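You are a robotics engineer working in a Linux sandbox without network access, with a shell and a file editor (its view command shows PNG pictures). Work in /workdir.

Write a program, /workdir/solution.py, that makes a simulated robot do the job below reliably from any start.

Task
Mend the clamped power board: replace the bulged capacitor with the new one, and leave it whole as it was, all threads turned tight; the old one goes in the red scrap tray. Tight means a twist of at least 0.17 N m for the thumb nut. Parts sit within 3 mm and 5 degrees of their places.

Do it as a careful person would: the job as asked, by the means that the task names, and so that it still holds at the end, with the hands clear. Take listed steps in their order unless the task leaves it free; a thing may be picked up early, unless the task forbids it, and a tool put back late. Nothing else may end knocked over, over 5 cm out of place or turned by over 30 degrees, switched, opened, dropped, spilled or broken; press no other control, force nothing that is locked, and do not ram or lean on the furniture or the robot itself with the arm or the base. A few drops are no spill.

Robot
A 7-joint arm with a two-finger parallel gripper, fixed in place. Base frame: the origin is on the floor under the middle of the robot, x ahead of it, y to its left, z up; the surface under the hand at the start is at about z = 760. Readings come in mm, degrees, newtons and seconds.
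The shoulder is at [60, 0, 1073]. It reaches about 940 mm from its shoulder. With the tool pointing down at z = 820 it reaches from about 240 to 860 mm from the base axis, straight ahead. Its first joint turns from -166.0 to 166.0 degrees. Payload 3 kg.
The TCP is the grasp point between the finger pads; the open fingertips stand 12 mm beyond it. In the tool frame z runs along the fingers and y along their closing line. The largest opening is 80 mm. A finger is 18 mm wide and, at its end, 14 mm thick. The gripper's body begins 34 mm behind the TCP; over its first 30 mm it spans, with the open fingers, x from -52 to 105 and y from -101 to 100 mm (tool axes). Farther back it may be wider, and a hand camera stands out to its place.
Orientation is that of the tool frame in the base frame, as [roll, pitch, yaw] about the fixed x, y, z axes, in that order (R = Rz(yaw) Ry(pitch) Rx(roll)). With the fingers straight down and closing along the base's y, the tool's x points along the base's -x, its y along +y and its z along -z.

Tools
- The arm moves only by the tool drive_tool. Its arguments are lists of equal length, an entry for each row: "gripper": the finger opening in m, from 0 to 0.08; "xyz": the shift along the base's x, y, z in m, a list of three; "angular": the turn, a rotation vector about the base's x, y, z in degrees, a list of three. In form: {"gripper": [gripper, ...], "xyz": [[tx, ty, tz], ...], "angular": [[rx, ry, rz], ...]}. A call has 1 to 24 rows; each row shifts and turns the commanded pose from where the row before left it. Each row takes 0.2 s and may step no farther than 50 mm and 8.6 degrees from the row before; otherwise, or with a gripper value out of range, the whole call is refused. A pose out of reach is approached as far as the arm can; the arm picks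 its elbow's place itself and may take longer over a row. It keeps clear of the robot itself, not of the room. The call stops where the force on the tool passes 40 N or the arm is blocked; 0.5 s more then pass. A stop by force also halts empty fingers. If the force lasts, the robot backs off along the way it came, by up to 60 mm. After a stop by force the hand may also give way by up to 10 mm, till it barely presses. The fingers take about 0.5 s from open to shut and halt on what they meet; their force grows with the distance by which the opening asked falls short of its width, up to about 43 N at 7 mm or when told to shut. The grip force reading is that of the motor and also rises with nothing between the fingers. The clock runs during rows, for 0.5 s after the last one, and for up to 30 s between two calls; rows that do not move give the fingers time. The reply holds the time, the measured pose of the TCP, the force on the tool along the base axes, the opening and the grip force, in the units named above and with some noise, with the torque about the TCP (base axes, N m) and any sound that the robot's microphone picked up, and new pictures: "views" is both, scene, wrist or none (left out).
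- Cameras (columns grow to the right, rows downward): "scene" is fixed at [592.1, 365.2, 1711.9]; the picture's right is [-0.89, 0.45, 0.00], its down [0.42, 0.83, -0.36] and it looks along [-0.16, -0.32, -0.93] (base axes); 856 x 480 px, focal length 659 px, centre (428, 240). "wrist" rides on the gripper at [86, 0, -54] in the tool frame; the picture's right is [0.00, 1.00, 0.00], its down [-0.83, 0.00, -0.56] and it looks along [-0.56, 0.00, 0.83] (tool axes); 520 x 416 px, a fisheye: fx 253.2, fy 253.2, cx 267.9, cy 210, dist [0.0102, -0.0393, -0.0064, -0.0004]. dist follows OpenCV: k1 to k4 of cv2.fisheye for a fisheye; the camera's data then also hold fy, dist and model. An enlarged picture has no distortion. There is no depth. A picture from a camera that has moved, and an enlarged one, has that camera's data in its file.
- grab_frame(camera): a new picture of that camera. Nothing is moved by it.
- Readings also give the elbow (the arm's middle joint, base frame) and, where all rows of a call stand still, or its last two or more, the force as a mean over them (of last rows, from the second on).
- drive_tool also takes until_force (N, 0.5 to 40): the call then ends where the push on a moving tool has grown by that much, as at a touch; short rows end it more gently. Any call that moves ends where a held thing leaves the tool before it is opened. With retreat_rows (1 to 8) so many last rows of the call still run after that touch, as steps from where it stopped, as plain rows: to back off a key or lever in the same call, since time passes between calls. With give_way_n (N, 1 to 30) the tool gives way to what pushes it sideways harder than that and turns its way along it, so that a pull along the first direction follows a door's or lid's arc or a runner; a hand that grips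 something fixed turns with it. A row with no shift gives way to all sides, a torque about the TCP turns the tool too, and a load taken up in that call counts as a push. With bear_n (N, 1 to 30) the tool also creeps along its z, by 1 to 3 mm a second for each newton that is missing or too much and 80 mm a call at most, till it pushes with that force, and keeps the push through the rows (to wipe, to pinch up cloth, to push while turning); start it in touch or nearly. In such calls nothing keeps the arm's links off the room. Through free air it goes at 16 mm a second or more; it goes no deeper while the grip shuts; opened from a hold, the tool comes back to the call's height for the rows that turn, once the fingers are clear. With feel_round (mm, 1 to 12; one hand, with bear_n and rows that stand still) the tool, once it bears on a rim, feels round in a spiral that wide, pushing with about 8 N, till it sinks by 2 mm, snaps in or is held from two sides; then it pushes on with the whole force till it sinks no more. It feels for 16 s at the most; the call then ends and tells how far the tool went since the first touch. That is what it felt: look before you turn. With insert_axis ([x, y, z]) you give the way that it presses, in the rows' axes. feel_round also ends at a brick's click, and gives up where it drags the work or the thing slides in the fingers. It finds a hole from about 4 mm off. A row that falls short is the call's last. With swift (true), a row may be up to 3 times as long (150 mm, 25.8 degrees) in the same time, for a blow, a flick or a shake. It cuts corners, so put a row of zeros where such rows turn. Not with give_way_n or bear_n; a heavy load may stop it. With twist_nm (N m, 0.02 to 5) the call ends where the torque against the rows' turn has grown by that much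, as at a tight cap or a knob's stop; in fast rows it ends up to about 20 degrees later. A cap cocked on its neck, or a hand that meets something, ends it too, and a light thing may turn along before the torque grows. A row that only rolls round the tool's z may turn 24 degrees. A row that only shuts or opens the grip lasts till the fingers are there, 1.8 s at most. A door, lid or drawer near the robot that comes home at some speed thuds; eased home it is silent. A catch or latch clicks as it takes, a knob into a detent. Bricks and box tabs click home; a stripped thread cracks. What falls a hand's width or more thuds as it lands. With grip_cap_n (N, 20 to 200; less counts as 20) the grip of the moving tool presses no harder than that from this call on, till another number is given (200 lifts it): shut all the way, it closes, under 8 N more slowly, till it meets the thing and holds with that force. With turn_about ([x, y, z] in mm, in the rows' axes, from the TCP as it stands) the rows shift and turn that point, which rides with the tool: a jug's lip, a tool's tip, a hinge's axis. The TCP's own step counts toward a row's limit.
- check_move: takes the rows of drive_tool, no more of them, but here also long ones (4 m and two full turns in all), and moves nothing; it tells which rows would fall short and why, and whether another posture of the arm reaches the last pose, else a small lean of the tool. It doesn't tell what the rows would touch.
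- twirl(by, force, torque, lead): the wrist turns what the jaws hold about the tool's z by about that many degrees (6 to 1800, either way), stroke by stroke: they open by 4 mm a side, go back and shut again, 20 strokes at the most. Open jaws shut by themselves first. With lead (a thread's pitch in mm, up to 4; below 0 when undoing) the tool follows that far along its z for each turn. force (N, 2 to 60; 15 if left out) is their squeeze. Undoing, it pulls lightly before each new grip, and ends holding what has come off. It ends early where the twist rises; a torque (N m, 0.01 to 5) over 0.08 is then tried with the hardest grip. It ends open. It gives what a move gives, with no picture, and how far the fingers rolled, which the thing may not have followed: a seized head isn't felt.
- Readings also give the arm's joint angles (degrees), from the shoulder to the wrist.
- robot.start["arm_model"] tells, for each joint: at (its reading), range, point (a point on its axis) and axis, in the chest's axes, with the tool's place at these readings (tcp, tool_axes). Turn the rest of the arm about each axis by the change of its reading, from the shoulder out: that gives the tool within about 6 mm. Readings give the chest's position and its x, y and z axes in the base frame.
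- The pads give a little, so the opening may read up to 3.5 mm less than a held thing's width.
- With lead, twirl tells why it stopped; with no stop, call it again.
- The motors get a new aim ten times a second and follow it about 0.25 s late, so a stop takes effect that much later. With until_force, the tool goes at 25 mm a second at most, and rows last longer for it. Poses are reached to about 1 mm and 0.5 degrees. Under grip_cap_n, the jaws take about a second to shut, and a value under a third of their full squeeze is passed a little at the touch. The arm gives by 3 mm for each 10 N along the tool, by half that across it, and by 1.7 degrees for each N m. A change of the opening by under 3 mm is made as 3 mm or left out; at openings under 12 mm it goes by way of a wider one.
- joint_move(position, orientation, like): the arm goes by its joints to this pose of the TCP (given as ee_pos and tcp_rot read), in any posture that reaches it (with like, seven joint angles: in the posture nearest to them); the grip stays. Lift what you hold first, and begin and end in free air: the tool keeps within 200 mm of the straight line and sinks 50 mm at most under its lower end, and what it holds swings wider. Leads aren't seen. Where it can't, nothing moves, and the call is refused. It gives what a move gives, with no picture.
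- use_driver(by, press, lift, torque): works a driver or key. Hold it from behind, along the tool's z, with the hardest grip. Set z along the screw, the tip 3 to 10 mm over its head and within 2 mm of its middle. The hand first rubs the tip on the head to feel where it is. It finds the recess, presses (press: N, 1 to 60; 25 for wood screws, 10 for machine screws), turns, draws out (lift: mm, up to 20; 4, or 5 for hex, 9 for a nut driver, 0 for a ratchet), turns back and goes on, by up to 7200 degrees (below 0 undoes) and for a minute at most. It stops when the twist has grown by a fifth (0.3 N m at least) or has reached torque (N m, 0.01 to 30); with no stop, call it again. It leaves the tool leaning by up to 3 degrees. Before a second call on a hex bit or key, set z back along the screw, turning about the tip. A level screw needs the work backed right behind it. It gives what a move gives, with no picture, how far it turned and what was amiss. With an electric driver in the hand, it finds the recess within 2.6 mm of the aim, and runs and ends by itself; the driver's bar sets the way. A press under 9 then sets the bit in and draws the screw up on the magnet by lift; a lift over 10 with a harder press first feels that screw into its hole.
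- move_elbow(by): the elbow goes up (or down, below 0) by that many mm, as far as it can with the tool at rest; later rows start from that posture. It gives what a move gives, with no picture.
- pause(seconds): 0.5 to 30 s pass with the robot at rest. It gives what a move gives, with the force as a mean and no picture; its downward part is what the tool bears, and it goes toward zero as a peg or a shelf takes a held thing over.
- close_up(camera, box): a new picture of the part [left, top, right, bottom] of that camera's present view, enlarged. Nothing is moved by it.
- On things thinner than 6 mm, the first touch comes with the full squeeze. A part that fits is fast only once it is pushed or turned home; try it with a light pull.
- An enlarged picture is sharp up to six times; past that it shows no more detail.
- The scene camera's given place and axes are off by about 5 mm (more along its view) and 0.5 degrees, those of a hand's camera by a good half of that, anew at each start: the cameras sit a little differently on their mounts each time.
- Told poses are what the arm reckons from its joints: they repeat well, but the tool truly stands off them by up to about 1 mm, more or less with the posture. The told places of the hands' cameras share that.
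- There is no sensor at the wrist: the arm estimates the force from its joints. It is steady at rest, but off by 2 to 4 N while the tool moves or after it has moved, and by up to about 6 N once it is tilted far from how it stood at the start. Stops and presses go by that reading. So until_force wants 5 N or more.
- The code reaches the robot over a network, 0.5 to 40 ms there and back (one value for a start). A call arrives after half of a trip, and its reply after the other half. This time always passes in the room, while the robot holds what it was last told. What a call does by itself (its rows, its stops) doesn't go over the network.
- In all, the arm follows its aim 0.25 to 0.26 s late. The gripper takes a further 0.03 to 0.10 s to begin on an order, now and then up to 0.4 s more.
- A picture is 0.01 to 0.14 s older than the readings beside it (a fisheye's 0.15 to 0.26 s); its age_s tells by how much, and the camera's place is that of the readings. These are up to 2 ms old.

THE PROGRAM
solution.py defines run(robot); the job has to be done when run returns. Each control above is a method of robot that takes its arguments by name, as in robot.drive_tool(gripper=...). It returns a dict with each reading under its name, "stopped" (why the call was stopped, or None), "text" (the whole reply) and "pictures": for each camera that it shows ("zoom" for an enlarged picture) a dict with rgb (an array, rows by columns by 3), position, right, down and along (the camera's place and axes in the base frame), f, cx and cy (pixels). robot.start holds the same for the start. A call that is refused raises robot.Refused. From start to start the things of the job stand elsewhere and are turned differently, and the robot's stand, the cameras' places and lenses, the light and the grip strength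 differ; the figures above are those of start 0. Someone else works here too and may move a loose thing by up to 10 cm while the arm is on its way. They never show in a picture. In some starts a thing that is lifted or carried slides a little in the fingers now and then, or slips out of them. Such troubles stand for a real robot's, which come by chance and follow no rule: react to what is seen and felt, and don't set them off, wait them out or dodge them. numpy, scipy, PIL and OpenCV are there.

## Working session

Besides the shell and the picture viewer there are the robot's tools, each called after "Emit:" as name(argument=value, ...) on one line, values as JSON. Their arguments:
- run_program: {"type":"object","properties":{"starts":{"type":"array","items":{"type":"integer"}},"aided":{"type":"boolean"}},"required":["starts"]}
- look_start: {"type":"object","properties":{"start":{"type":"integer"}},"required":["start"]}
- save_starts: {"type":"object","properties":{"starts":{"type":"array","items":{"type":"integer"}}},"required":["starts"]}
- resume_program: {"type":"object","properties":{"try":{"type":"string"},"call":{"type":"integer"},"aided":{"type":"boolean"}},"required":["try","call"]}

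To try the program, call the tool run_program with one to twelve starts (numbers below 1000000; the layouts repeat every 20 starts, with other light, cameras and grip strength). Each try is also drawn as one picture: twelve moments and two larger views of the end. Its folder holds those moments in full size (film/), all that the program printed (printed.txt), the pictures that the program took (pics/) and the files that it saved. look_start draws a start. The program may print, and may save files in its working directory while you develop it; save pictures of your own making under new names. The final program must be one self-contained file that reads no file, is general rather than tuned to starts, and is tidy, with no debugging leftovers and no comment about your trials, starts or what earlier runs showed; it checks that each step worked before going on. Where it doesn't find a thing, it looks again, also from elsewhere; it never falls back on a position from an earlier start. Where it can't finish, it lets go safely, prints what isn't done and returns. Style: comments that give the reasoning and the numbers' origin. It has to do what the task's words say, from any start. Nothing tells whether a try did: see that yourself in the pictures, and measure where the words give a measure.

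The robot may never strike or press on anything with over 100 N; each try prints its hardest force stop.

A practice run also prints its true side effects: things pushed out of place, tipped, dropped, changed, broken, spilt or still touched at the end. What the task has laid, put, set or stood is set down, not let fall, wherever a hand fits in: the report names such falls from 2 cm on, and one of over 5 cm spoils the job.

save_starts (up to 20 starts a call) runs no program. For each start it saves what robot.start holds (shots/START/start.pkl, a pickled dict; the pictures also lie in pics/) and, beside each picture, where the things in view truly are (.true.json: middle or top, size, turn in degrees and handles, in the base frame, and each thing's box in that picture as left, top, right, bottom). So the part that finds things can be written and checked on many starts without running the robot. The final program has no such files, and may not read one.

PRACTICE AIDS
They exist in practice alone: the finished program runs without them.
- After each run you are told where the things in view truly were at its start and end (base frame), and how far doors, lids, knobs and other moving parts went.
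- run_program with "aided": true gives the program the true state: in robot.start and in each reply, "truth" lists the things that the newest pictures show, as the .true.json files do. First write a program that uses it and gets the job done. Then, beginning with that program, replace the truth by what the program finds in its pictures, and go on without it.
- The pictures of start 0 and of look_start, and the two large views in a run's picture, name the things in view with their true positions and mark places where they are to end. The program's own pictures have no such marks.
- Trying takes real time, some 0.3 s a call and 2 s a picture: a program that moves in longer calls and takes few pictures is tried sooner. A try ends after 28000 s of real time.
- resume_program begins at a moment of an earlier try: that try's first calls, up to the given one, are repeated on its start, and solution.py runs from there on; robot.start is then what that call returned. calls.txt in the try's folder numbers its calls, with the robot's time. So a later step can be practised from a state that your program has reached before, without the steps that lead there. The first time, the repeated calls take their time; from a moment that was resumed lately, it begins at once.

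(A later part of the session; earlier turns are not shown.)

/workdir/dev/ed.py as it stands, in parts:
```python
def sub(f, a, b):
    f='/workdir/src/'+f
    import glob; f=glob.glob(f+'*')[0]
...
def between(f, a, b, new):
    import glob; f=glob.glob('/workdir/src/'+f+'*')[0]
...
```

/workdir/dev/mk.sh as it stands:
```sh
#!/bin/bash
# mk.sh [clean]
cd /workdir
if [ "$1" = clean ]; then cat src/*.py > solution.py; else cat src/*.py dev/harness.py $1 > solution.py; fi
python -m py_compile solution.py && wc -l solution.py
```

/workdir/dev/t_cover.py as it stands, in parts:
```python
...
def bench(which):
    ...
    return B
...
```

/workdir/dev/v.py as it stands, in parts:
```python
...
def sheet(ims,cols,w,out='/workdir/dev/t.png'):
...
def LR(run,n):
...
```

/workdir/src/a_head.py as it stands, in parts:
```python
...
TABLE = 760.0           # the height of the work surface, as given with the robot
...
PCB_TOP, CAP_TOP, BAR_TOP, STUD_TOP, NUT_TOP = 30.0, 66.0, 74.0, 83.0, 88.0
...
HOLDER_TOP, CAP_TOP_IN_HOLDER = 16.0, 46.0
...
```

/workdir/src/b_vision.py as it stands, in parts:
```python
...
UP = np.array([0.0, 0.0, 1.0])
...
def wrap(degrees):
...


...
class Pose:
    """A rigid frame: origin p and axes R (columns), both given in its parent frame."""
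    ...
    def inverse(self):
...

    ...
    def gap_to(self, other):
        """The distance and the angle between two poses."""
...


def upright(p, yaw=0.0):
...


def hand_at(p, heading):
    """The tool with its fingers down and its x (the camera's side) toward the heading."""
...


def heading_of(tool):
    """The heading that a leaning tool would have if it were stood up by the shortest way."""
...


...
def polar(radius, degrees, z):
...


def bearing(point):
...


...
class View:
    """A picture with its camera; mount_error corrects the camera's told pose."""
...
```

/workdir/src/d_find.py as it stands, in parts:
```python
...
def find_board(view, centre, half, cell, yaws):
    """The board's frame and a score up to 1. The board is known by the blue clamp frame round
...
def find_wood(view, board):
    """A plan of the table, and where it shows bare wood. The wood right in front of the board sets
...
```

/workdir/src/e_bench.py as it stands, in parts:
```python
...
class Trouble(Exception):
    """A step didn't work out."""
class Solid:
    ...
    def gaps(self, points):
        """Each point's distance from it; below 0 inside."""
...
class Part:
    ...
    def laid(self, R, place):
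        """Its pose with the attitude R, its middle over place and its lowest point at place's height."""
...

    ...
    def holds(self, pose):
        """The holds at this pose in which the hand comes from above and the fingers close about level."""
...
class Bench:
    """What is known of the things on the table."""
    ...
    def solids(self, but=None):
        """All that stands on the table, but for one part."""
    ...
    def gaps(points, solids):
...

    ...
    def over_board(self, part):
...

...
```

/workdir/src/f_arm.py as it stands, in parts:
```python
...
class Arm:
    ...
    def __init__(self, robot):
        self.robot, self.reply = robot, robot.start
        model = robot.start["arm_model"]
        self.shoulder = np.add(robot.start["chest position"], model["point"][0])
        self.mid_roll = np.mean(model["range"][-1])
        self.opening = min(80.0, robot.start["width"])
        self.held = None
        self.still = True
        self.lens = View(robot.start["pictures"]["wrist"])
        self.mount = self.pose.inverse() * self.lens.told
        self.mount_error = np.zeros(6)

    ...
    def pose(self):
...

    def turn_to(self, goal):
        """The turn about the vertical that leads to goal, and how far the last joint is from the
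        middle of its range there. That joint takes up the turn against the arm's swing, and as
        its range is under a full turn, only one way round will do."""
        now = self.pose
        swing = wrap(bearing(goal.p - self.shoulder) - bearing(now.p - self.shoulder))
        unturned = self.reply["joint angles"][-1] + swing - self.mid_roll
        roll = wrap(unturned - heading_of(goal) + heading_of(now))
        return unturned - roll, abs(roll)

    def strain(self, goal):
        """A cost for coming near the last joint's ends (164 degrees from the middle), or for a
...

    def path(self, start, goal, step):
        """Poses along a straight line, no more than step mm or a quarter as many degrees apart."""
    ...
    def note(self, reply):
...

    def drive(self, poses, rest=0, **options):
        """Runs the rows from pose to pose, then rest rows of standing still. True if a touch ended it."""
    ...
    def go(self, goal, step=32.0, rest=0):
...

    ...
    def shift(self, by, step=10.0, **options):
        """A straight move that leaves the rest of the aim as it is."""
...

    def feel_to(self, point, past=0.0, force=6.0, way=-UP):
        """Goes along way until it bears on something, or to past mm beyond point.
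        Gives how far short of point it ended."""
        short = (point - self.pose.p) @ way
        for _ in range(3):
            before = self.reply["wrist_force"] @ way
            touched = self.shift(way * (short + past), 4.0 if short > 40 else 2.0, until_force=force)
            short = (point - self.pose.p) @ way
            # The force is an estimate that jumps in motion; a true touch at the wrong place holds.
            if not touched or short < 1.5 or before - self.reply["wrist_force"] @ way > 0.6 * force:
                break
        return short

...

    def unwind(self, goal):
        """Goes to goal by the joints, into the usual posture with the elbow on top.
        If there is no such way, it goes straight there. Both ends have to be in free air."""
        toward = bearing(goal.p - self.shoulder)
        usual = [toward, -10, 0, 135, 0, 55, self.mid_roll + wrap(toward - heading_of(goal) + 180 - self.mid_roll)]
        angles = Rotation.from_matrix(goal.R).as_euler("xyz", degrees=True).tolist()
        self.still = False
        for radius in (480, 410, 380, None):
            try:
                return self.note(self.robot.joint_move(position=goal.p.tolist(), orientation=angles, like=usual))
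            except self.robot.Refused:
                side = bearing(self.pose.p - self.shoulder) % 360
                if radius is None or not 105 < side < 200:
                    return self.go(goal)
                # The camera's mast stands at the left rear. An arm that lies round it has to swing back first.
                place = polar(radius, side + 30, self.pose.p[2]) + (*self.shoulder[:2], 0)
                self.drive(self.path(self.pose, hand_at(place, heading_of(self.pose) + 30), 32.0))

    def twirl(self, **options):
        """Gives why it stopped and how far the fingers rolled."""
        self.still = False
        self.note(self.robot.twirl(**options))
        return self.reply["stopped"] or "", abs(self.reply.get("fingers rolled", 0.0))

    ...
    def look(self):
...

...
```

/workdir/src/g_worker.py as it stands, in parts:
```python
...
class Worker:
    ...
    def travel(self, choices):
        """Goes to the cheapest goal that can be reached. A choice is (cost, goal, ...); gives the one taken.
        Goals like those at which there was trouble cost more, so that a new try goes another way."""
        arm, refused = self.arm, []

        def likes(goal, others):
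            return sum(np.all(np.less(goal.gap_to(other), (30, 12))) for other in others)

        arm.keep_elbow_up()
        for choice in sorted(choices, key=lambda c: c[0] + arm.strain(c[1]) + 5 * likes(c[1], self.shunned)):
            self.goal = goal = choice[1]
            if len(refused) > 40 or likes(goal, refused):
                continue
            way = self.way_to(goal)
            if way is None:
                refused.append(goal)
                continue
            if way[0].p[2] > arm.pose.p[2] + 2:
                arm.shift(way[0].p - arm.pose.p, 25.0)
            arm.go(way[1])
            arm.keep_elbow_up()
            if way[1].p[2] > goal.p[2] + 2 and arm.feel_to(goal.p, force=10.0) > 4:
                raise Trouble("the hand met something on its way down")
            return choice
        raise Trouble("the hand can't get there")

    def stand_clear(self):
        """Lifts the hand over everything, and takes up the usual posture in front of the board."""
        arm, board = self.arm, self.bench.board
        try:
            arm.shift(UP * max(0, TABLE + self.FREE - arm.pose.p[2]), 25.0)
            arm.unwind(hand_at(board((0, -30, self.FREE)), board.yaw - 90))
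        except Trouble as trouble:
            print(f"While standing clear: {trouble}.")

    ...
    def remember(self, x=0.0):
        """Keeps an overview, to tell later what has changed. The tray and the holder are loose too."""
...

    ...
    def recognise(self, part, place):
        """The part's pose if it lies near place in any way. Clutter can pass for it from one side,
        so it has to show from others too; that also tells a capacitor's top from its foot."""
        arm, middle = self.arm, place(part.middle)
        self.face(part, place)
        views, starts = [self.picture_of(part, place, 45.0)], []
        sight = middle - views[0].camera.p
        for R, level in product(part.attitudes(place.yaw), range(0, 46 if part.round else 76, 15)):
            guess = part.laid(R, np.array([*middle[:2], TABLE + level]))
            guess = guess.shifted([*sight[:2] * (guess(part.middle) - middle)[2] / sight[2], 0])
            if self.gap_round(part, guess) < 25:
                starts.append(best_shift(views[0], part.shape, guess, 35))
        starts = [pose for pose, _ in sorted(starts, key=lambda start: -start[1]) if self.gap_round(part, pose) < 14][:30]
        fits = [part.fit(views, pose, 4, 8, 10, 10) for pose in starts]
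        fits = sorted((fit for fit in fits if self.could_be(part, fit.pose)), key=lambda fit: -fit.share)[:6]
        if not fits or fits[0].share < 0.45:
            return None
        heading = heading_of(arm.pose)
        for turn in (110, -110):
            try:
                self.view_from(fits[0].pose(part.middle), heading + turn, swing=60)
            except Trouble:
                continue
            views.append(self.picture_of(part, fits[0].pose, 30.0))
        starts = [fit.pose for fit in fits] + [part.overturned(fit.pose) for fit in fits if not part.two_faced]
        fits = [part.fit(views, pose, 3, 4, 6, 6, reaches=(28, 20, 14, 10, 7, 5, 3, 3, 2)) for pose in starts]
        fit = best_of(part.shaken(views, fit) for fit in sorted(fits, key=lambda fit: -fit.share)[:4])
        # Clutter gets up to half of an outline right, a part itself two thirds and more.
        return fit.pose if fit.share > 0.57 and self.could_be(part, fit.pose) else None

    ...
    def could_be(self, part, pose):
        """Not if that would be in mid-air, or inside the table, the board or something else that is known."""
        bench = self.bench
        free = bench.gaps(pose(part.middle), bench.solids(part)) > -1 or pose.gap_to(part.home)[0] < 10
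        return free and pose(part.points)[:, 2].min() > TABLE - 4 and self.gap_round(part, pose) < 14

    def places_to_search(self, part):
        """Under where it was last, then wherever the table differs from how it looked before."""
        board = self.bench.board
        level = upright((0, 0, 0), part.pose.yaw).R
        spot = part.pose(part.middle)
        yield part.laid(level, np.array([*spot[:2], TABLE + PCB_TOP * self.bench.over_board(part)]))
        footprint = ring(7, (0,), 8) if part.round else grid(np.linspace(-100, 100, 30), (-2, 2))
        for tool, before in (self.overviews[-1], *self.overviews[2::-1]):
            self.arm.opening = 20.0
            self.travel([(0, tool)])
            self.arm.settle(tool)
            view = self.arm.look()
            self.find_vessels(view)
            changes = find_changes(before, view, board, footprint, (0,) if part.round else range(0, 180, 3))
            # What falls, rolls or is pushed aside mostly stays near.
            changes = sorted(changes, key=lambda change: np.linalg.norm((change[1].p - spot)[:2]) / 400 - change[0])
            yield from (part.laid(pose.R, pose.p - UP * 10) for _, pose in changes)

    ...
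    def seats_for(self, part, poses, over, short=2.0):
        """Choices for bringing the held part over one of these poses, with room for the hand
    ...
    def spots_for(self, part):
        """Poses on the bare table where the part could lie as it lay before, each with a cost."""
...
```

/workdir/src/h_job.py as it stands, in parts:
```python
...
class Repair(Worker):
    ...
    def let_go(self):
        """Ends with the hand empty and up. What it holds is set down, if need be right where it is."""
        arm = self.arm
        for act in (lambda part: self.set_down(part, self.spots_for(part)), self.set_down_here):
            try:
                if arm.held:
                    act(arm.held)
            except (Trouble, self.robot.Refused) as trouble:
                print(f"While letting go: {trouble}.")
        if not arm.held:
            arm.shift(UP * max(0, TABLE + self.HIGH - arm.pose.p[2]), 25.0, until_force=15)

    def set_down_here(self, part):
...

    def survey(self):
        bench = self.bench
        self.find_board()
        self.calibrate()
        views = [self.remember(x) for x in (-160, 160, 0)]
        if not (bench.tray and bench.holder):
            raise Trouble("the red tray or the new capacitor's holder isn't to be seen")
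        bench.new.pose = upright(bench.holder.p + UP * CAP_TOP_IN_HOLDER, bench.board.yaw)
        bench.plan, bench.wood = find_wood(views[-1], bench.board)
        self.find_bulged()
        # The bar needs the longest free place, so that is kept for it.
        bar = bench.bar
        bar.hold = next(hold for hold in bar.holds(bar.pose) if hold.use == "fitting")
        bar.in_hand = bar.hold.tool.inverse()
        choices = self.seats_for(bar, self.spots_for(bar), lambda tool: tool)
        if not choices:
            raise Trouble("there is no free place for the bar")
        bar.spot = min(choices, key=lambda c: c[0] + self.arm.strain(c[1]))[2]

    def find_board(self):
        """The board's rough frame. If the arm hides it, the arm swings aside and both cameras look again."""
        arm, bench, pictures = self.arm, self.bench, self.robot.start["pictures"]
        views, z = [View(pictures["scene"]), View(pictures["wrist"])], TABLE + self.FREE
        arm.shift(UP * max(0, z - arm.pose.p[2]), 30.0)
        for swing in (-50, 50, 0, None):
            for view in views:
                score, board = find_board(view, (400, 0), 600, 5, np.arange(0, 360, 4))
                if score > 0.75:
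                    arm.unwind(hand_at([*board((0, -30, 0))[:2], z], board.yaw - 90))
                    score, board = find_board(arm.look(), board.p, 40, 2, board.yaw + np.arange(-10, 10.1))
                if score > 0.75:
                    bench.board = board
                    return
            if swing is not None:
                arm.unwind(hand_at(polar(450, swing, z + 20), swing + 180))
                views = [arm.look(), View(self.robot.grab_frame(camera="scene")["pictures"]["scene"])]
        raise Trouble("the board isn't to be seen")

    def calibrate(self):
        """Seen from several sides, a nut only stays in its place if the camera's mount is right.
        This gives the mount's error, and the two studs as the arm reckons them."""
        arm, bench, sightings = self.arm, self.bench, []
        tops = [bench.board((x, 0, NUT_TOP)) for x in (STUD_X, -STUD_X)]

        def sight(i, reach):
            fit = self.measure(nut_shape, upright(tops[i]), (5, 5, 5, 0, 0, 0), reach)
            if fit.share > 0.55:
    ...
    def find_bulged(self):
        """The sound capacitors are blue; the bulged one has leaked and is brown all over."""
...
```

```bash
cd /workdir; cat dev/x_exp.py | head -30; python - <<'E'
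import pickle
d=pickle.load(open('shots/40/start.pkl','rb'))
m=d['arm_model']
for k in m: print(k,m[k])
E
```

```text
def run(robot):
    import re, time
    a = Arm(robot); m = robot.start["arm_model"]; _st['job'] = type('J', (), dict(bench=Bench()))
    goal = hand_at((220, 530, 1090), -90)
    def show(tag): print(tag, a.pose.p.round(), round(a.pose.tilt), np.round(a.reply['joint angles']), np.round(a.reply['elbow']), a.reply['wrist_force'], (a.reply['stopped'] or '')[:60])
    def jm(goal):
        toward = bearing(goal.p - a.shoulder); roll = a.mid_roll + wrap(toward - heading_of(goal) + 180 - a.mid_roll)
        try: a.note(robot.joint_move(position=goal.p.tolist(), orientation=Rotation.from_matrix(goal.R).as_euler("xyz", degrees=True).tolist(), like=[toward, -10, 0, 135, 0, 55, roll])); show('JM ok'); return True
        except robot.Refused as e: print('refused', str(e)[:50]); return False
    h0 = heading_of(a.pose)
    for p, h in (((-356, 248, 1150), h0 + 25), ((-350, 0, 1150), h0 + 55), ((-250, -200, 1150), h0 + 85), ((-50, -350, 1150), h0 + 120), ((250, -350, 1150), h0 + 160)):
        poses = [a.pose]; g = hand_at(p, h); s = a.pose
        n = 12; poses = [Pose(s.p + t * (g.p - s.p), Rotation.from_rotvec(t * Rotation.from_matrix(g.R @ s.R.T).as_rotvec()).as_matrix() @ s.R) for t in np.linspace(0, 1, n)]
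        a.drive(poses); show('rows')
        if jm(goal) or jm(hand_at((60, -420, 1150), 90)) and jm(hand_at((480, 0, 1150), 180)) and jm(goal): break
    robot.grab_frame(camera='scene')
at [-1.05, -10.48, -5.95, 129.96, -1.22, 60.47, -6.27]
range [[-164.0, 164.0], [-99.0, 99.0], [-164.0, 164.0], [6.0, 174.0], [-164.0, 164.0], [-33.0, 179.0], [-209.0, 119.0]]
point [[60.0, 0.0, 0.0], [60.0, 0.0, 0.0], [2.5, 1.1, 310.7], [83.0, -9.0, 325.7], [455.4, -51.8, 208.2], [455.4, -51.8, 208.2], [542.8, -61.4, 101.2]]
axis [[0.0, 0.0, 1.0], [0.0183, 0.9998, 0.0], [-0.1819, 0.0033, 0.9833], [0.1201, 0.9926, 0.0189], [0.8649, -0.0953, -0.4929], [0.1097, 0.994, 0.0003], [0.0, 0.0003, -1.0]]
slides [False, False, False, False, False, False, False]
tcp [542.8, -61.4, 1.2]
tool_axes [[-1.0, 0.0005, 0.0], [0.0005, 1.0, 0.0003], [0.0, 0.0003, -1.0]]
```

```bash
cd /workdir; cat > dev/x_exp.py <<'E'

def run(robot):
    import re, time
    class A(Arm):
        def __init__(s, robot):
            s.robot, s.reply = robot, robot.start
            s.shoulder = np.array([60, 0, 1073.]); s.mid_roll = -45; s.opening = 0; s.held = None; s.still = True
    a = A(robot); _st['job'] = type('J', (), dict(bench=Bench()))
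    def show(tag): print(tag, a.pose.p.round(), round(a.pose.tilt), np.round(a.reply['joint angles']), np.round(a.reply['elbow']), a.reply['wrist_force'], (a.reply.get('stopped') or '')[:60])
    def jm(goal, like=True):
        toward = bearing(goal.p - a.shoulder); roll = a.mid_roll + wrap(toward - heading_of(goal) + 180 - a.mid_roll)
        o = dict(like=[toward, -10, 0, 135, 0, 55, roll]) if like else {}
        try: a.note(robot.joint_move(position=goal.p.tolist(), orientation=Rotation.from_matrix(goal.R).as_euler("xyz", degrees=True).tolist(), **o)); show('JM ok'); return True
        except robot.Refused as e: print('refused', str(e)[:90]); return False
    show('start')
    for _ in range(3):
        a.drive([Pose(), Pose()]); show('still')
    a.note(robot.move_elbow(by=300)); show('elbow+')
    a.shift(UP * 100, 25.); show('up')
    a.note(robot.move_elbow(by=-100)); show('elbow-')
    a.shift(UP * 100, 25.); show('up')
    p = a.pose.p
    jm(hand_at((p[0], p[1], 1090), heading_of(a.pose))) or jm(hand_at((p[0], p[1], 1090), heading_of(a.pose)), False)
E
dev/mk.sh dev/x_exp.py
```

```text
1758 solution.py
```

Emit:
resume_program(try="051_start47", call=582, aided=true)

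```text
start 47: the program ran to its end; ended at 1494 s after 9 calls; force stops 0; side effects: rc new is still touched; picture: runs/052_start47/film.png
truly, at the start (base frame, mm): hold-down bar middle [516.0, 276.0, 830.0], turned -45.0 degrees; new capacitor middle [686.0, 142.0, 785.0], turned -38.0 degrees; thumb nut middle [450.0, 342.0, 841.0], turned -45.0 degrees; thumb nut middle [583.0, 209.0, 841.0], turned -45.0 degrees; bulged capacitor middle [516.0, 276.0, 806.0], turned -45.0 degrees; scrap top [371.0, 449.0, 764.0], turned -45.0 degrees; capacitor holder middle [686.0, 142.0, 768.0], turned -38.0 degrees
truly, at the end (base frame, mm): hold-down bar middle [582.0, 60.0, 764.0], turned -45.0 degrees; new capacitor middle [540.0, 159.0, 886.0], turned -63.0 degrees; thumb nut middle [351.0, 309.0, 767.0], turned 90.0 degrees; thumb nut middle [630.0, 159.0, 767.0], turned -49.0 degrees; bulged capacitor middle [357.0, 432.0, 776.0], turned -45.0 degrees; scrap top [371.0, 449.0, 764.0], turned -45.0 degrees; capacitor holder middle [686.0, 142.0, 768.0], turned -38.0 degrees; small drawer marked RESISTORS middle [696.0, 453.0, 967.0], slid to 0.0 (shut 0.0, open 110.0); red scrap tray middle [371.0, 449.0, 775.0], turned -45.0 degrees; small parts cabinet middle [612.0, 527.0, 884.0], turned 135.0 degrees
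truly, parts that move: small drawer marked RESISTORS slides from 0 (shut) to 110 (open) mm: 0 at the start, 0 to 0 on the way, 0 at the end
start [533. 154. 880.] 167 [  -5.   29.   27.  110.  165.  -33. -175.] [ 279.   18. 1315.] [-1.0, 0.9, -0.5] 
still [533. 154. 880.] 167 [  -5.   29.   27.  110.  165.  -33. -175.] [ 279.   18. 1315.] [-1.0, 0.9, -0.4] 
still [533. 154. 880.] 167 [  -5.   29.   27.  110.  165.  -33. -175.] [ 279.   18. 1315.] [-1.0, 1.0, -0.6] 
still [533. 154. 880.] 167 [  -5.   29.   27.  110.  165.  -33. -175.] [ 279.   18. 1315.] [-0.7, 0.9, -0.6] 
elbow+ [533. 154. 880.] 167 [  -5.   29.   27.  110.  165.  -33. -175.] [ 279.   18. 1315.] [-0.7, 1.0, -0.3] 
up [531. 153. 889.] 167 [  -6.   27.   28.  111.  165.  -33. -175.] [ 273.   16. 1321.] [-0.8, 0.2, -0.6] 
elbow- [531. 153. 889.] 167 [  -6.   27.   28.  111.  165.  -33. -175.] [ 273.   16. 1320.] [-0.9, 0.1, -0.7] 
up [530. 153. 897.] 166 [  -8.   26.   30.  112.  165.  -33. -175.] [ 267.   12. 1325.] [-0.7, 0.5, -1.3] 
refused it found no way there; nothing moved
refused it found no way there; nothing moved
```

```bash
cd /workdir; python - <<'E'
s=open('dev/x_exp.py').read()
s=s[:s.index("    show('start')")]+'''    show('start')
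    import pickle
    m = robot.start.get('arm_model') or pickle.load(open('/workdir/shots/40/start.pkl','rb'))['arm_model']
    def fk(angles):
        T = Pose()
        for at, p, ax, q in zip(m['at'], m['point'], m['axis'], angles):
            R = Rotation.from_rotvec(np.multiply(ax, q - at), degrees=True).as_matrix(); T = T * Pose(p - R @ p, R)
        return T * Pose(m['tcp'], np.transpose(m['tool_axes']))
    q = np.array(a.reply['joint angles']); print(fk(q).p, fk(q).gap_to(a.pose))
    for k in range(3):
        q = np.array(a.reply['joint angles']); lo, hi = np.transpose(m['range'])
        R = fk(np.clip(q, lo + 20, hi - 20)).R @ fk(q).R.T
        a.drive(a.path(a.pose, Pose(a.pose.p + UP * 20, R @ a.pose.R), 20.)); show('eased')
        p = a.pose.p
        if jm(hand_at((p[0], p[1], 1090), heading_of(a.pose))): break
'''
open('dev/x_exp.py','w').write(s)
E
dev/mk.sh dev/x_exp.py
```

```text
1764 solution.py
```

Emit:
resume_program(try="051_start47", call=582, aided=true)

```text
start 47: the program ran to its end; ended at 1493 s after 6 calls; force stops 0; side effects: rc new is still touched; picture: runs/053_start47/film.png
truly, at the start (base frame, mm): hold-down bar middle [516.0, 276.0, 830.0], turned -45.0 degrees; new capacitor middle [686.0, 142.0, 785.0], turned -38.0 degrees; thumb nut middle [450.0, 342.0, 841.0], turned -45.0 degrees; thumb nut middle [583.0, 209.0, 841.0], turned -45.0 degrees; bulged capacitor middle [516.0, 276.0, 806.0], turned -45.0 degrees; scrap top [371.0, 449.0, 764.0], turned -45.0 degrees; capacitor holder middle [686.0, 142.0, 768.0], turned -38.0 degrees
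truly, at the end (base frame, mm): hold-down bar middle [582.0, 60.0, 764.0], turned -45.0 degrees; new capacitor middle [544.0, 162.0, 933.0], turned -50.0 degrees; thumb nut middle [351.0, 309.0, 767.0], turned 90.0 degrees; thumb nut middle [630.0, 159.0, 767.0], turned -49.0 degrees; bulged capacitor middle [357.0, 432.0, 776.0], turned -45.0 degrees; scrap top [371.0, 449.0, 764.0], turned -45.0 degrees; capacitor holder middle [686.0, 142.0, 768.0], turned -38.0 degrees; small drawer marked RESISTORS middle [696.0, 453.0, 967.0], slid to 0.0 (shut 0.0, open 110.0); red scrap tray middle [371.0, 449.0, 775.0], turned -45.0 degrees; small parts cabinet middle [612.0, 527.0, 884.0], turned 135.0 degrees
truly, parts that move: small drawer marked RESISTORS slides from 0 (shut) to 110 (open) mm: 0 at the start, 0 to 0 on the way, 0 at the end
start [533. 154. 880.] 167 [  -5.   29.   27.  110.  165.  -33. -175.] [ 279.   18. 1315.] [-1.0, 0.9, -0.5] 
[ 533.09  154.66 -192.7 ] (np.float64(1072.5985000044968), np.float64(0.06944344559668877))
eased [533. 154. 900.] 147 [   5.   12.   20.  132.  140.   -5. -160.] [ 197.   40. 1367.] [-0.2, 0.1, 0.1] 
refused it found no way there; nothing moved
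eased [533. 154. 920.] 147 [ -11.   10.   38.  132.  134.   -9. -155.] [ 189.   26. 1372.] [-1.0, -0.3, 0.3] 
refused it found no way there; nothing moved
eased [533. 154. 940.] 147 [ -29.   11.   56.  131.  135.  -13. -158.] [ 187.    8. 1374.] [-1.6, -0.6, 0.0] 
refused it found no way there; nothing moved
```

```bash
cd /workdir; python - <<'E'
s=open('dev/x_exp.py').read()
s=s[:s.index("    for k in range(3):")]+'''    C = Pose((0, 0, 1072.9))
    def jq(q):
        g = C * fk(q)
        try: a.note(robot.joint_move(position=g.p.tolist(), orientation=Rotation.from_matrix(g.R).as_euler("xyz", degrees=True).tolist(), like=list(map(float, q)))); show('JQ ok'); return True
        except robot.Refused as e: print('refused', q.round(), g.p.round(), str(e)[:90]); return False
    q0 = np.array(a.reply['joint angles']); q1 = np.array([20, -10, 0, 125, 0, 60, -30.])
    print([(C * fk(q0 + t * (q1 - q0))).p.round().tolist() for t in np.linspace(0, 1, 9)])
    if not jq(q1):
        for t in (0.1, 0.25, 0.5, 0.75, 1): jq(q0 + t * (q1 - q0))
'''
open('dev/x_exp.py','w').write(s)
E
dev/mk.sh dev/x_exp.py
```

```text
1767 solution.py
```

Emit:
resume_program(try="051_start47", call=582, aided=true)

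```text
start 47: the program ran to its end; ended at 1491 s after 6 calls; force stops 0; side effects: rc new is still touched; picture: runs/054_start47/film.png
truly, at the start (base frame, mm): hold-down bar middle [516.0, 276.0, 830.0], turned -45.0 degrees; new capacitor middle [686.0, 142.0, 785.0], turned -38.0 degrees; thumb nut middle [450.0, 342.0, 841.0], turned -45.0 degrees; thumb nut middle [583.0, 209.0, 841.0], turned -45.0 degrees; bulged capacitor middle [516.0, 276.0, 806.0], turned -45.0 degrees; scrap top [371.0, 449.0, 764.0], turned -45.0 degrees; capacitor holder middle [686.0, 142.0, 768.0], turned -38.0 degrees
truly, at the end (base frame, mm): hold-down bar middle [582.0, 60.0, 764.0], turned -45.0 degrees; new capacitor middle [681.0, 136.0, 964.0], turned -66.0 degrees; thumb nut middle [351.0, 309.0, 767.0], turned 90.0 degrees; thumb nut middle [630.0, 159.0, 767.0], turned -49.0 degrees; bulged capacitor middle [357.0, 432.0, 776.0], turned -45.0 degrees; scrap top [371.0, 449.0, 764.0], turned -45.0 degrees; capacitor holder middle [686.0, 142.0, 768.0], turned -38.0 degrees; small drawer marked RESISTORS middle [696.0, 453.0, 967.0], slid to 0.0 (shut 0.0, open 110.0); small parts cabinet middle [612.0, 527.0, 884.0], turned 135.0 degrees
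truly, parts that move: small drawer marked RESISTORS slides from 0 (shut) to 110 (open) mm: 0 at the start, 0 to 0 on the way, 0 at the end
start [533. 154. 880.] 167 [  -5.   29.   27.  110.  165.  -33. -175.] [ 279.   18. 1315.] [-1.0, 0.9, -0.5] 
[ 533.09  154.66 -192.7 ] (np.float64(1072.5985000044968), np.float64(0.06944344559668877))
[[533.0, 155.0, 880.0], [607.0, 126.0, 912.0], [667.0, 130.0, 968.0], [700.0, 161.0, 1030.0], [699.0, 203.0, 1079.0], [671.0, 238.0, 1108.0], [628.0, 250.0, 1116.0], [582.0, 229.0, 1113.0], [544.0, 176.0, 1112.0]]
refused [ 20. -10.   0. 125.   0.  60. -30.] [ 544.  176. 1112.] it found no way there; nothing moved
JQ ok [593. 129. 903.] 155 [  -2.   25.   24.  112.  149.  -23. -161.] [ 261.   26. 1329.] [0.3, 0.4, -0.3] 
JQ ok [667. 130. 968.] 137 [   1.   19.   21.  114.  122.  -10. -138.] [ 235.   31. 1347.] [-0.8, 0.0, -0.4] 
refused [   7.    9.   14.  118.   82.   14. -103.] [ 699.  203. 1079.] it found no way there; nothing moved
refused [ 14.  -0.   7. 121.  41.  37. -66.] [ 628.  250. 1116.] it found no way there; nothing moved
refused [ 20. -10.   0. 125.   0.  60. -30.] [ 544.  176. 1112.] it found no way there; nothing moved
```

```bash
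cd /workdir; python - <<'E'
s=open('dev/x_exp.py').read()
s=s[:s.index("    print([(C * fk(q0")]+'''    for t in (0.25, 0.3, 0.35, 0.4, 0.45, 0.5, 0.55, 0.6, 0.7, 1): jq(q0 + t * (q1 - q0))
    q0 = np.array(a.reply['joint angles'])
    P = [C * fk(q0 + t * (q1 - q0)) for t in np.linspace(0, 1, 41)]
    for i in range(0, 40, 8):
        a.drive(P[i:i + 9]); show('rows')
    jq(q1)
'''
open('dev/x_exp.py','w').write(s)
E
dev/mk.sh dev/x_exp.py
```

```text
1770 solution.py
```

Emit:
resume_program(try="051_start47", call=582, aided=true)

```text
start 47: the program ran to its end; ended at 1511 s after 16 calls; force stops 0; side effects: rc new is still touched; picture: runs/055_start47/film.png
truly, at the start (base frame, mm): hold-down bar middle [516.0, 276.0, 830.0], turned -45.0 degrees; new capacitor middle [686.0, 142.0, 785.0], turned -38.0 degrees; thumb nut middle [450.0, 342.0, 841.0], turned -45.0 degrees; thumb nut middle [583.0, 209.0, 841.0], turned -45.0 degrees; bulged capacitor middle [516.0, 276.0, 806.0], turned -45.0 degrees; scrap top [371.0, 449.0, 764.0], turned -45.0 degrees; capacitor holder middle [686.0, 142.0, 768.0], turned -38.0 degrees
truly, at the end (base frame, mm): hold-down bar middle [582.0, 60.0, 764.0], turned -45.0 degrees; new capacitor middle [550.0, 183.0, 1101.0], turned -37.0 degrees; thumb nut middle [351.0, 309.0, 767.0], turned 90.0 degrees; thumb nut middle [630.0, 159.0, 767.0], turned -49.0 degrees; bulged capacitor middle [357.0, 432.0, 776.0], turned -45.0 degrees; scrap top [371.0, 449.0, 764.0], turned -45.0 degrees; small drawer marked RESISTORS middle [696.0, 453.0, 967.0], slid to 0.0 (shut 0.0, open 110.0); capacitor holder middle [686.0, 142.0, 768.0], turned -38.0 degrees; small parts cabinet middle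 [612.0, 527.0, 884.0], turned 135.0 degrees
truly, parts that move: small drawer marked RESISTORS slides from 0 (shut) to 110 (open) mm: 0 at the start, 0 to 0 on the way, 0 at the end
start [533. 154. 880.] 167 [  -5.   29.   27.  110.  165.  -33. -175.] [ 279.   18. 1315.] [-1.0, 0.9, -0.5] 
[ 533.09  154.66 -192.7 ] (np.float64(1072.5985000044968), np.float64(0.06944344559668877))
JQ ok [667. 130. 968.] 137 [  -1.   19.   22.  113.  126.  -10. -141.] [ 237.   29. 1346.] [0.4, -0.6, 0.8] 
JQ ok [685. 140. 994.] 133 [   0.   17.   22.  114.  115.   -6. -132.] [ 228.   30. 1352.] [-0.4, -0.2, 0.2] 
JQ ok [ 696.  153. 1018.] 130 [   4.   15.   17.  115.  107.   -0. -124.] [ 216.   35. 1358.] [-0.9, -0.8, -0.9] 
JQ ok [ 703.  169. 1041.] 128 [   3.   13.   19.  116.   98.    4. -117.] [ 208.   33. 1362.] [-1.1, -0.3, -0.2] 
JQ ok [ 703.  186. 1062.] 126 [   2.   11.   19.  117.   90.    8. -109.] [ 198.   33. 1367.] [-0.3, 0.2, 0.4] 
JQ ok [ 699.  203. 1079.] 127 [   3.   10.   19.  118.   82.   13. -102.] [ 188.   32. 1372.] [0.1, -0.8, -0.3] 
JQ ok [ 691.  219. 1094.] 128 [  3.   8.  18. 118.  74.  18. -96.] [ 178.   32. 1376.] [0.3, -0.1, -1.4] 
JQ ok [ 679.  233. 1104.] 130 [  4.   6.  18. 119.  65.  22. -88.] [ 168.   31. 1380.] [-0.3, -1.0, -1.1] 
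JQ ok [ 646.  249. 1115.] 138 [  4.   2.  16. 120.  49.  32. -73.] [ 146.   30. 1387.] [-0.5, -0.5, -1.5] 
JQ ok [ 544.  176. 1113.] 175 [ 20. -10.   0. 125.  -0.  60. -30.] [  84.    9. 1399.] [0.5, 1.1, -0.7] 
rows [ 544.  176. 1112.] 175 [ 20. -10.   0. 125.   0.  60. -30.] [  84.    9. 1399.] [0.3, 1.0, -0.6] 
rows [ 544.  176. 1113.] 175 [ 20. -10.   0. 125.   0.  60. -30.] [  85.    9. 1399.] [-0.3, 0.7, -1.1] 
rows [ 544.  176. 1113.] 175 [ 20. -10.   0. 125.   0.  60. -30.] [  85.    9. 1399.] [-0.1, 0.9, -1.2] 
rows [ 544.  176. 1113.] 175 [ 20. -10.   0. 125.   0.  60. -30.] [  85.    9. 1399.] [0.1, 0.9, -1.2] 
rows [ 544.  176. 1113.] 175 [ 20. -10.   0. 125.   0.  60. -30.] [  85.    9. 1399.] [0.1, 1.0, -1.0] 
JQ ok [ 544.  176. 1113.] 175 [ 20. -10.   0. 125.   0.  60. -30.] [  85.    9. 1399.] [0.0, 1.0, -1.1]
```

```bash
cd /workdir; cat > /tmp/e.py <<'E'
exec(open('dev/ed.py').read())
sub('f_','''        model = robot.start["arm_model"]
        self.shoulder = np.add(robot.start["chest position"], model["point"][0])
        self.mid_roll = np.mean(model["range"][-1])
''','''        self.model, self.chest = robot.start["arm_model"], Pose(robot.start["chest position"])
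        self.shoulder = self.chest(self.model["point"][0])
        self.mid_roll = np.mean(self.model["range"][-1])
''')
sub('f_','''    def turn_to(self, goal):
''','''    def pose_at(self, angles):
        """The tool's pose at these joint angles."""
        model, chain = self.model, self.chest
        for at, point, axis, angle in zip(model["at"], model["point"], model["axis"], angles):
            R = Rotation.from_rotvec(np.multiply(axis, angle - at), degrees=True).as_matrix()
            chain = chain * Pose(point - R @ point, R)
        return chain * Pose(model["tcp"], np.transpose(model["tool_axes"]))

    def turn_to(self, goal):
''')
between('f_','    def unwind(self, goal):','    def twirl(','''    def by_joints(self, goal, like):
        """Goes to goal by the joints, into the posture nearest to like. False if there is no such way."""
        angles = Rotation.from_matrix(goal.R).as_euler("xyz", degrees=True)
        try:
            reply = self.robot.joint_move(position=goal.p.tolist(), orientation=angles.tolist(), like=list(map(float, like)))
        except self.robot.Refused:
            return False
        self.still = False
        self.note(reply)
        return True

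    def usual_posture(self, goal):
        """The elbow on top, and the hand pointing down from about the shoulder's height."""
        toward = bearing(goal.p - self.shoulder)
        return [toward, -10, 0, 130, 0, 58, self.mid_roll + wrap(toward - heading_of(goal) + 180 - self.mid_roll)]

    def turn_wrist_back(self):
        """In a leaning hold the wrist may turn over and run into its stops. Only short moves
        by the joints get it out of there. The shoulder lifts the hand first."""
        now = np.array(self.reply["joint angles"])
        if abs(now[4]) > 100:
            lifted, usual = now - (0, 25, 0, 0, 0, 0, 0), [*self.usual_posture(self.pose)[:6], self.mid_roll]
            for angles in (*np.linspace(now, lifted, 4)[1:], *np.linspace(lifted, usual, 17)[1:]):
                self.by_joints(self.pose_at(angles), angles)

    def unwind(self, goal):
        """Goes to goal by the joints, into the usual posture. If there is no such way, it goes
        straight there. Both ends have to be in free air."""
        for radius in (480, 410, 380, None):
            if self.by_joints(goal, self.usual_posture(goal)):
                return
            side = bearing(self.pose.p - self.shoulder) % 360
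            if radius is None or not 105 < side < 200:
                return self.go(goal)
            # The camera's mast stands at the left rear. An arm that lies round it has to swing back first.
            place = polar(radius, side + 30, self.pose.p[2]) + (*self.shoulder[:2], 0)
            self.drive(self.path(self.pose, hand_at(place, heading_of(self.pose) + 30), 32.0))

''')
sub('g_','''        try:
            arm.shift(UP * max(0, TABLE + self.FREE - arm.pose.p[2]), 25.0)
''','''        try:
            arm.shift(UP * max(0, TABLE + self.FREE - arm.pose.p[2]), 25.0)
            arm.turn_wrist_back()
''')
E
cat dev/ed.py; python /tmp/e.py; sed -n 1,75p src/b_vision.py
```

```text
def sub(f, a, b):
    f='/workdir/src/'+f
    import glob; f=glob.glob(f+'*')[0]
    s=open(f).read(); assert s.count(a)==1,(f,a[:60],s.count(a)); open(f,'w').write(s.replace(a,b))
def between(f, a, b, new):
    import glob; f=glob.glob('/workdir/src/'+f+'*')[0]
    s=open(f).read(); assert s.count(a)==1,(f,a,s.count(a)); i=s.index(a); j=s.index(b,i) if b else len(s)
    open(f,'w').write(s[:i]+new+s[j:])
# ---------------------------------------------------------------- geometry

UP = np.array([0.0, 0.0, 1.0])
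OVER = np.diag([1.0, -1.0, -1.0])       # a half turn about x


def turned(axis, degrees):
    return Rotation.from_euler(axis, degrees, degrees=True).as_matrix()


def wrap(degrees):
    return (degrees + 180.0) % 360.0 - 180.0


def unit(v):
    return v / np.linalg.norm(v, axis=-1, keepdims=True)


class Pose:
    """A rigid frame: origin p and axes R (columns), both given in its parent frame."""

    def __init__(self, p=(0, 0, 0), R=None):
        self.p = np.array(p, float)
        self.R = np.eye(3) if R is None else R

    def __call__(self, points):
        return np.asarray(points, float) @ self.R.T + self.p

    def __mul__(self, other):
        return Pose(self(other.p), self.R @ other.R)

    def inverse(self):
        return Pose(-self.R.T @ self.p, self.R.T)

    def shifted(self, by):
        return Pose(self.p + by, self.R)

    def nudged(self, step):
        """Shifted (mm) and turned (rotation vector, degrees) in its own axes."""
        return self * Pose(step[:3], Rotation.from_rotvec(step[3:], degrees=True).as_matrix())

    @property
    def yaw(self):
        return np.degrees(np.arctan2(self.R[1, 0], self.R[0, 0]))

    @property
    def tilt(self):
        """The angle between its z and straight up."""
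        return np.degrees(np.arccos(np.clip(self.R[2, 2], -1, 1)))

    def gap_to(self, other):
        """The distance and the angle between two poses."""
        return np.linalg.norm(self.p - other.p), np.degrees(Rotation.from_matrix(self.R.T @ other.R).magnitude())


def upright(p, yaw=0.0):
    return Pose(p, turned("z", yaw))


def hand_at(p, heading):
    """The tool with its fingers down and its x (the camera's side) toward the heading."""
    return Pose(p, turned("z", heading) @ OVER)


def heading_of(tool):
    """The heading that a leaning tool would have if it were stood up by the shortest way."""
    return np.degrees(np.arctan2(tool.R[1, 0] + tool.R[0, 1], tool.R[0, 0] - tool.R[1, 1]))


def levelled(R):
    """R, tipped by the shortest way till its steepest axis is vertical."""
    steepest = np.argmax(np.abs(R[2]))
    axis = R[:, steepest] * np.sign(R[2, steepest])
    return Rotation.from_quat([*np.cross(axis, UP), 1 + axis[2]]).as_matrix() @ R
```

```bash
cd /workdir; cat > /tmp/e.py <<'E'
exec(open('dev/ed.py').read())
sub('f_','''        self.model, self.chest = robot.start["arm_model"], Pose(robot.start["chest position"])
''','''        self.model = robot.start["arm_model"]
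        self.chest = Pose(robot.start["chest position"], np.transpose(robot.start["chest axes"]))
''')
E
python /tmp/e.py; cat > /tmp/t.py <<'E'
exec(open('/workdir/dev/v.py').read())
import re
seen=set(); out=[]
for lg in sorted(glob.glob('/workdir/runs/0[3-5]*/log.txt'),reverse=True):
    st=lg.split('start')[1].split('/')[0]
    if st in seen: continue
    t=open(lg).read(20000); m=re.search(r'^(\d+) grab_frame look<find_board',t,re.M)
    if not m: continue
    seen.add(st); f=os.path.dirname(lg)+'/v%04d.pkl'%int(m.group(1))
    if not os.path.exists(f): continue
    v=LR(f,0); yaw=heading_of(v.tool)+90; c=upright(v.tool.p,yaw)((0,30,0))
    s,b=find_board(v,c,40,2,yaw+np.arange(-10,10.1))
    # false places
    fs=max(find_board(v,upright(v.tool.p,yaw)((dx,30+dy,0)),40,2,yaw+dyaw+np.arange(-10,10.1,2))[0] for dx,dy,dyaw in ((0,0,180),(0,0,90),(200,0,0),(-200,0,0),(0,-110,0),(0,110,0)))
    out.append((round(float(s),2),round(float(fs),2),st))
print(sorted(out))
E
python /tmp/t.py
```

```text
[(0.35, 0.35, '97'), (0.7, 0.68, '42'), (0.75, 0.72, '6'), (0.81, 0.79, '43'), (0.81, 0.82, '17'), (0.83, 0.82, '107'), (0.84, 0.81, '47'), (0.84, 0.82, '45'), (0.84, 0.83, '102'), (0.84, 0.84, '44'), (0.84, 0.84, '46'), (0.85, 0.8, '105'), (0.85, 0.81, '16'), (0.86, 0.84, '12'), (0.86, 0.86, '100'), (0.86, 0.86, '11'), (0.86, 0.86, '19'), (0.87, 0.85, '10'), (0.87, 0.85, '15'), (0.87, 0.87, '13'), (0.87, 0.87, '8'), (0.88, 0.87, '20'), (0.88, 0.88, '104'), (0.88, 0.88, '41'), (0.88, 0.88, '48'), (0.89, 0.87, '109'), (0.89, 0.88, '103'), (0.89, 0.88, '18'), (0.89, 0.89, '14'), (0.9, 0.89, '217'), (0.9, 0.9, '101'), (0.9, 0.9, '181'), (0.91, 0.91, '121')]
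```

```bash
cd /workdir; cat > /tmp/e.py <<'E'
exec(open('dev/ed.py').read())
sub('g_','''range(0, 46 if part.round else 76, 15)):''','''range(0, 76, 15)):''')
sub('g_','''        free = bench.gaps(pose(part.middle), bench.solids(part)) > -1 or pose.gap_to(part.home)[0] < 10
''','''        on_stud = part in bench.nuts and np.linalg.norm(pose.p - part.home.p) < 12
        free = on_stud or bench.gaps(pose(part.middle), bench.solids(part)) > -1
''')
sub('g_','''        yield part.laid(level, np.array([*spot[:2], TABLE + PCB_TOP * self.bench.over_board(part)]))
''','''        for height in (PCB_TOP, BAR_TOP) if self.bench.over_board(part) else (0.0,):
            yield part.laid(level, np.array([*spot[:2], TABLE + height]))
''')
between('h_','    def survey(self):','    def calibrate(self):','''    def survey(self):
        """Begins with the start's pictures. If they lead nowhere, e.g. as the arm hides the board,
        the arm swings aside and both cameras look again."""
        arm, pictures = self.arm, self.robot.start["pictures"]
        views, failure = [View(pictures["scene"]), View(pictures["wrist"])], None
        for swing in (-50, 50, 0, None):
            for view in views:
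                try:
                    self.find_board(view)
                    self.calibrate()
                    return self.take_stock()
                except Trouble as trouble:
                    failure = trouble
            if swing is not None:
                print(f"Looking again: {failure}.")
                arm.rise_to(TABLE + self.FREE)
                arm.unwind(hand_at(polar(450, swing, TABLE + self.FREE + 20), swing + 180))
                views = [arm.look(), View(self.robot.grab_frame(camera="scene")["pictures"]["scene"])]
        raise failure

    def find_board(self, view):
        """The board's rough frame: where the view suggests it, it has to show from straight above too."""
        arm, z = self.arm, TABLE + self.FREE
        # The board scores 0.7 to 0.9, the least in glare. Seen from above, nothing else reaches 0.5.
        score, board = find_board(view, (400, 0), 600, 5, np.arange(0, 360, 4))
        if score > 0.65:
            arm.rise_to(z)
            arm.unwind(hand_at([*board((0, -30, 0))[:2], z], board.yaw - 90))
            score, board = find_board(arm.look(), board.p, 40, 2, board.yaw + np.arange(-10, 10.1))
            if score > 0.58:
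                self.bench.board = board
                return
        raise Trouble("the board isn't to be seen")

    def take_stock(self):
        """Finds the tray, the new capacitor, the bare wood and the bulged capacitor."""
        bench, self.overviews = self.bench, []
        views = [self.remember(x) for x in (-160, 160, 0)]
        if not (bench.tray and bench.holder):
            raise Trouble("the red tray or the new capacitor's holder isn't to be seen")
        bench.new.pose = upright(bench.holder.p + UP * CAP_TOP_IN_HOLDER, bench.board.yaw)
        bench.plan, bench.wood = find_wood(views[-1], bench.board)
        self.find_bulged()
        # The bar needs the longest free place, so that is kept for it.
        bar = bench.bar
        bar.hold = next(hold for hold in bar.holds(bar.pose) if hold.use == "fitting")
        bar.in_hand = bar.hold.tool.inverse()
        choices = self.seats_for(bar, self.spots_for(bar), lambda tool: tool)
        if not choices:
            raise Trouble("there is no free place for the bar")
        bar.spot = min(choices, key=lambda c: c[0] + self.arm.strain(c[1]))[2]

''')
sub('f_','''    def feel_to(self''','''    def rise_to(self, z, **options):
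        if z > self.pose.p[2] + 2:
            self.shift(UP * (z - self.pose.p[2]), 25.0, **options)

    def feel_to(self''')
sub('g_','''            if way[0].p[2] > arm.pose.p[2] + 2:
                arm.shift(way[0].p - arm.pose.p, 25.0)
''','''            arm.rise_to(way[0].p[2])
''')
sub('g_','''            arm.shift(UP * max(0, TABLE + self.FREE - arm.pose.p[2]), 25.0)
''','''            arm.rise_to(TABLE + self.FREE)
''')
sub('h_','''            arm.shift(UP * max(0, TABLE + self.HIGH - arm.pose.p[2]), 25.0, until_force=15)
''','''            arm.rise_to(TABLE + self.HIGH, until_force=15)
''')
E
python /tmp/e.py; grep -n "TROUBLE\|INJECT\|>> find\|>> park" runs/051_start45/log.txt | cut -c1-170 | head -24; ls runs/051_start45/film | tail -3; tail -1 runs/051_start45/log.txt
```

```text
95:    >> park thumb nut(180.6 -84.2 13.6|45.3 r-0.1 p-0.1) cpu 4.0
102:    >> find thumb nut (179.1 -83.9 14.4|-90.0 r0.1 p0.2) mid [179.13 -83.85   7.4 ] cpu 0.7
149:    >> park thumb nut(1.4 -95.1 13.7|-90.0 r-0.1 p-0.1) cpu 5.7
156:    >> find thumb nut (-0.0 -94.7 14.4|-90.0 r-0.1 p0.1) mid [ -0.01 -94.7    7.4 ] cpu 0.2
184:    >> park bar(-160.3 -94.8 7.6|-0.0 r-0.1 p-0.0) cpu 2.9
190:    >> find bar (-160.3 -94.1 8.1|0.1 r-0.1 p0.1) mid [-160.35  -94.08    4.1 ] cpu 0.5
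209:INJECT drop bulged capacitor (-168.9 16.7 167.7|-67.5 r0.2 p0.3) w 0.0
210:!!! TROUBLE the bulged capacitor slipped out of the fingers
241:    >> find bulged capacitor (-140.1 -42.6 12.4|tilt 90 z->-55.5 x->-55.5) mid [-151.73  -25.68   12.38] cpu 42.6
242:!!! TROUBLE there is no room for the fingers at the bulged capacitor
260:    >> find bulged capacitor (-140.9 -43.2 15.0|tilt 86 z->-57.7 x->-57.7) mid [-151.84  -25.9    13.49] cpu 21.3
261:!!! TROUBLE there is no room for the fingers at the bulged capacitor
279:    >> find bulged capacitor (-160.3 -12.6 12.4|tilt 90 z->123.1 x->-56.9) mid [-149.07  -29.74   12.48] cpu 22.3
280:!!! TROUBLE there is no room for the fingers at the bulged capacitor
287:    >> find bulged capacitor (-160.2 -14.1 13.0|tilt 90 z->123.8 x->-56.2) mid [-148.84  -31.15   13.18] cpu 0.5
288:!!! TROUBLE there is no room for the fingers at the bulged capacitor
295:    >> find bulged capacitor (-160.0 -13.9 13.0|tilt 90 z->123.4 x->-56.6) mid [-148.67  -31.05   13.06] cpu 0.6
296:!!! TROUBLE there is no room for the fingers at the bulged capacitor
303:    >> find bulged capacitor (-160.7 -13.3 13.1|tilt 90 z->123.6 x->-56.4) mid [-149.31  -30.34   13.26] cpu 0.6
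304:!!! TROUBLE there is no room for the fingers at the bulged capacitor
09_604s.png
10_723s.png
11_845s.png
mount [-0.52  0.12  1.65 -0.18 -0.    0.12] board (array([480.41, 241.64, 760.15]), np.float64(-45.020329833094245)) spot (-160.0 -95.0 8.0|0.0 r0.0 p0.0) cpu 199.544522767
```

```bash
cd /workdir; sed -n 296,303p runs/051_start45/log.txt | cut -c1-120; grep "TRUTH bulged" runs/051_start45/log.txt | tail -2; cat > /tmp/t.py <<'E'
exec(open('/workdir/dev/v.py').read())
import re
t=open('/workdir/runs/051_start45/log.txt').read()
ns=[int(x) for x in re.findall(r'^(\d+) (?:close_up|grab_frame)',t,re.M)]
sheet([LR('051_start45',n).data['rgb'][:,:,::-1] for n in (ns[-1],ns[-4],ns[-5],ns[-6])],4,400)
E
python /tmp/t.py
```

```text
!!! TROUBLE there is no room for the fingers at the bulged capacitor
258 t819 shift<stand_clear (-149.2 -30.5 329.9|-60.2 r0.1 p-0.1) F [1.1, -1.8, 0.6] w 60.4 0.0 q7 -29.5 E+18 g403  
259 t821 unwind<stand_clear (-1.6 -29.4 329.9|-89.9 r0.2 p-0.1) F [1.0, -1.9, 2.5] w 60.4 0.1 q7 -16.3 E+4 g400  
261 t825 go<travel<view_from<face<is_still_at<find (-147.3 -32.3 111.6|-120.2 r-0.0 p0.2) F [1.0, -0.8, 1.9] w 60.4 0.1 
262 t826 steady<look_at<is_still_at<find (-147.3 -32.3 111.8|-120.2 r-0.0 p0.2) F [1.0, -0.7, 2.0] w 60.4 0.1 q7 34.7 E-
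263 close_up look_at<is_still_at<find
      FIT  cap_shape [263] (-160.7 -13.3 13.1|tilt 90 z->123.6 x->-56.6) d [-0.02  0.97  0.19] hand [ -9.43 -21.11 -98.6
    >> find bulged capacitor (-160.7 -13.3 13.1|tilt 90 z->123.6 x->-56.4) mid [-149.31  -30.34   13.26] cpu 0.6
      TRUTH bulged capacit(1 -0 121|0 t1)
      TRUTH bulged capacit(-150 -27 12|34 t90)
```

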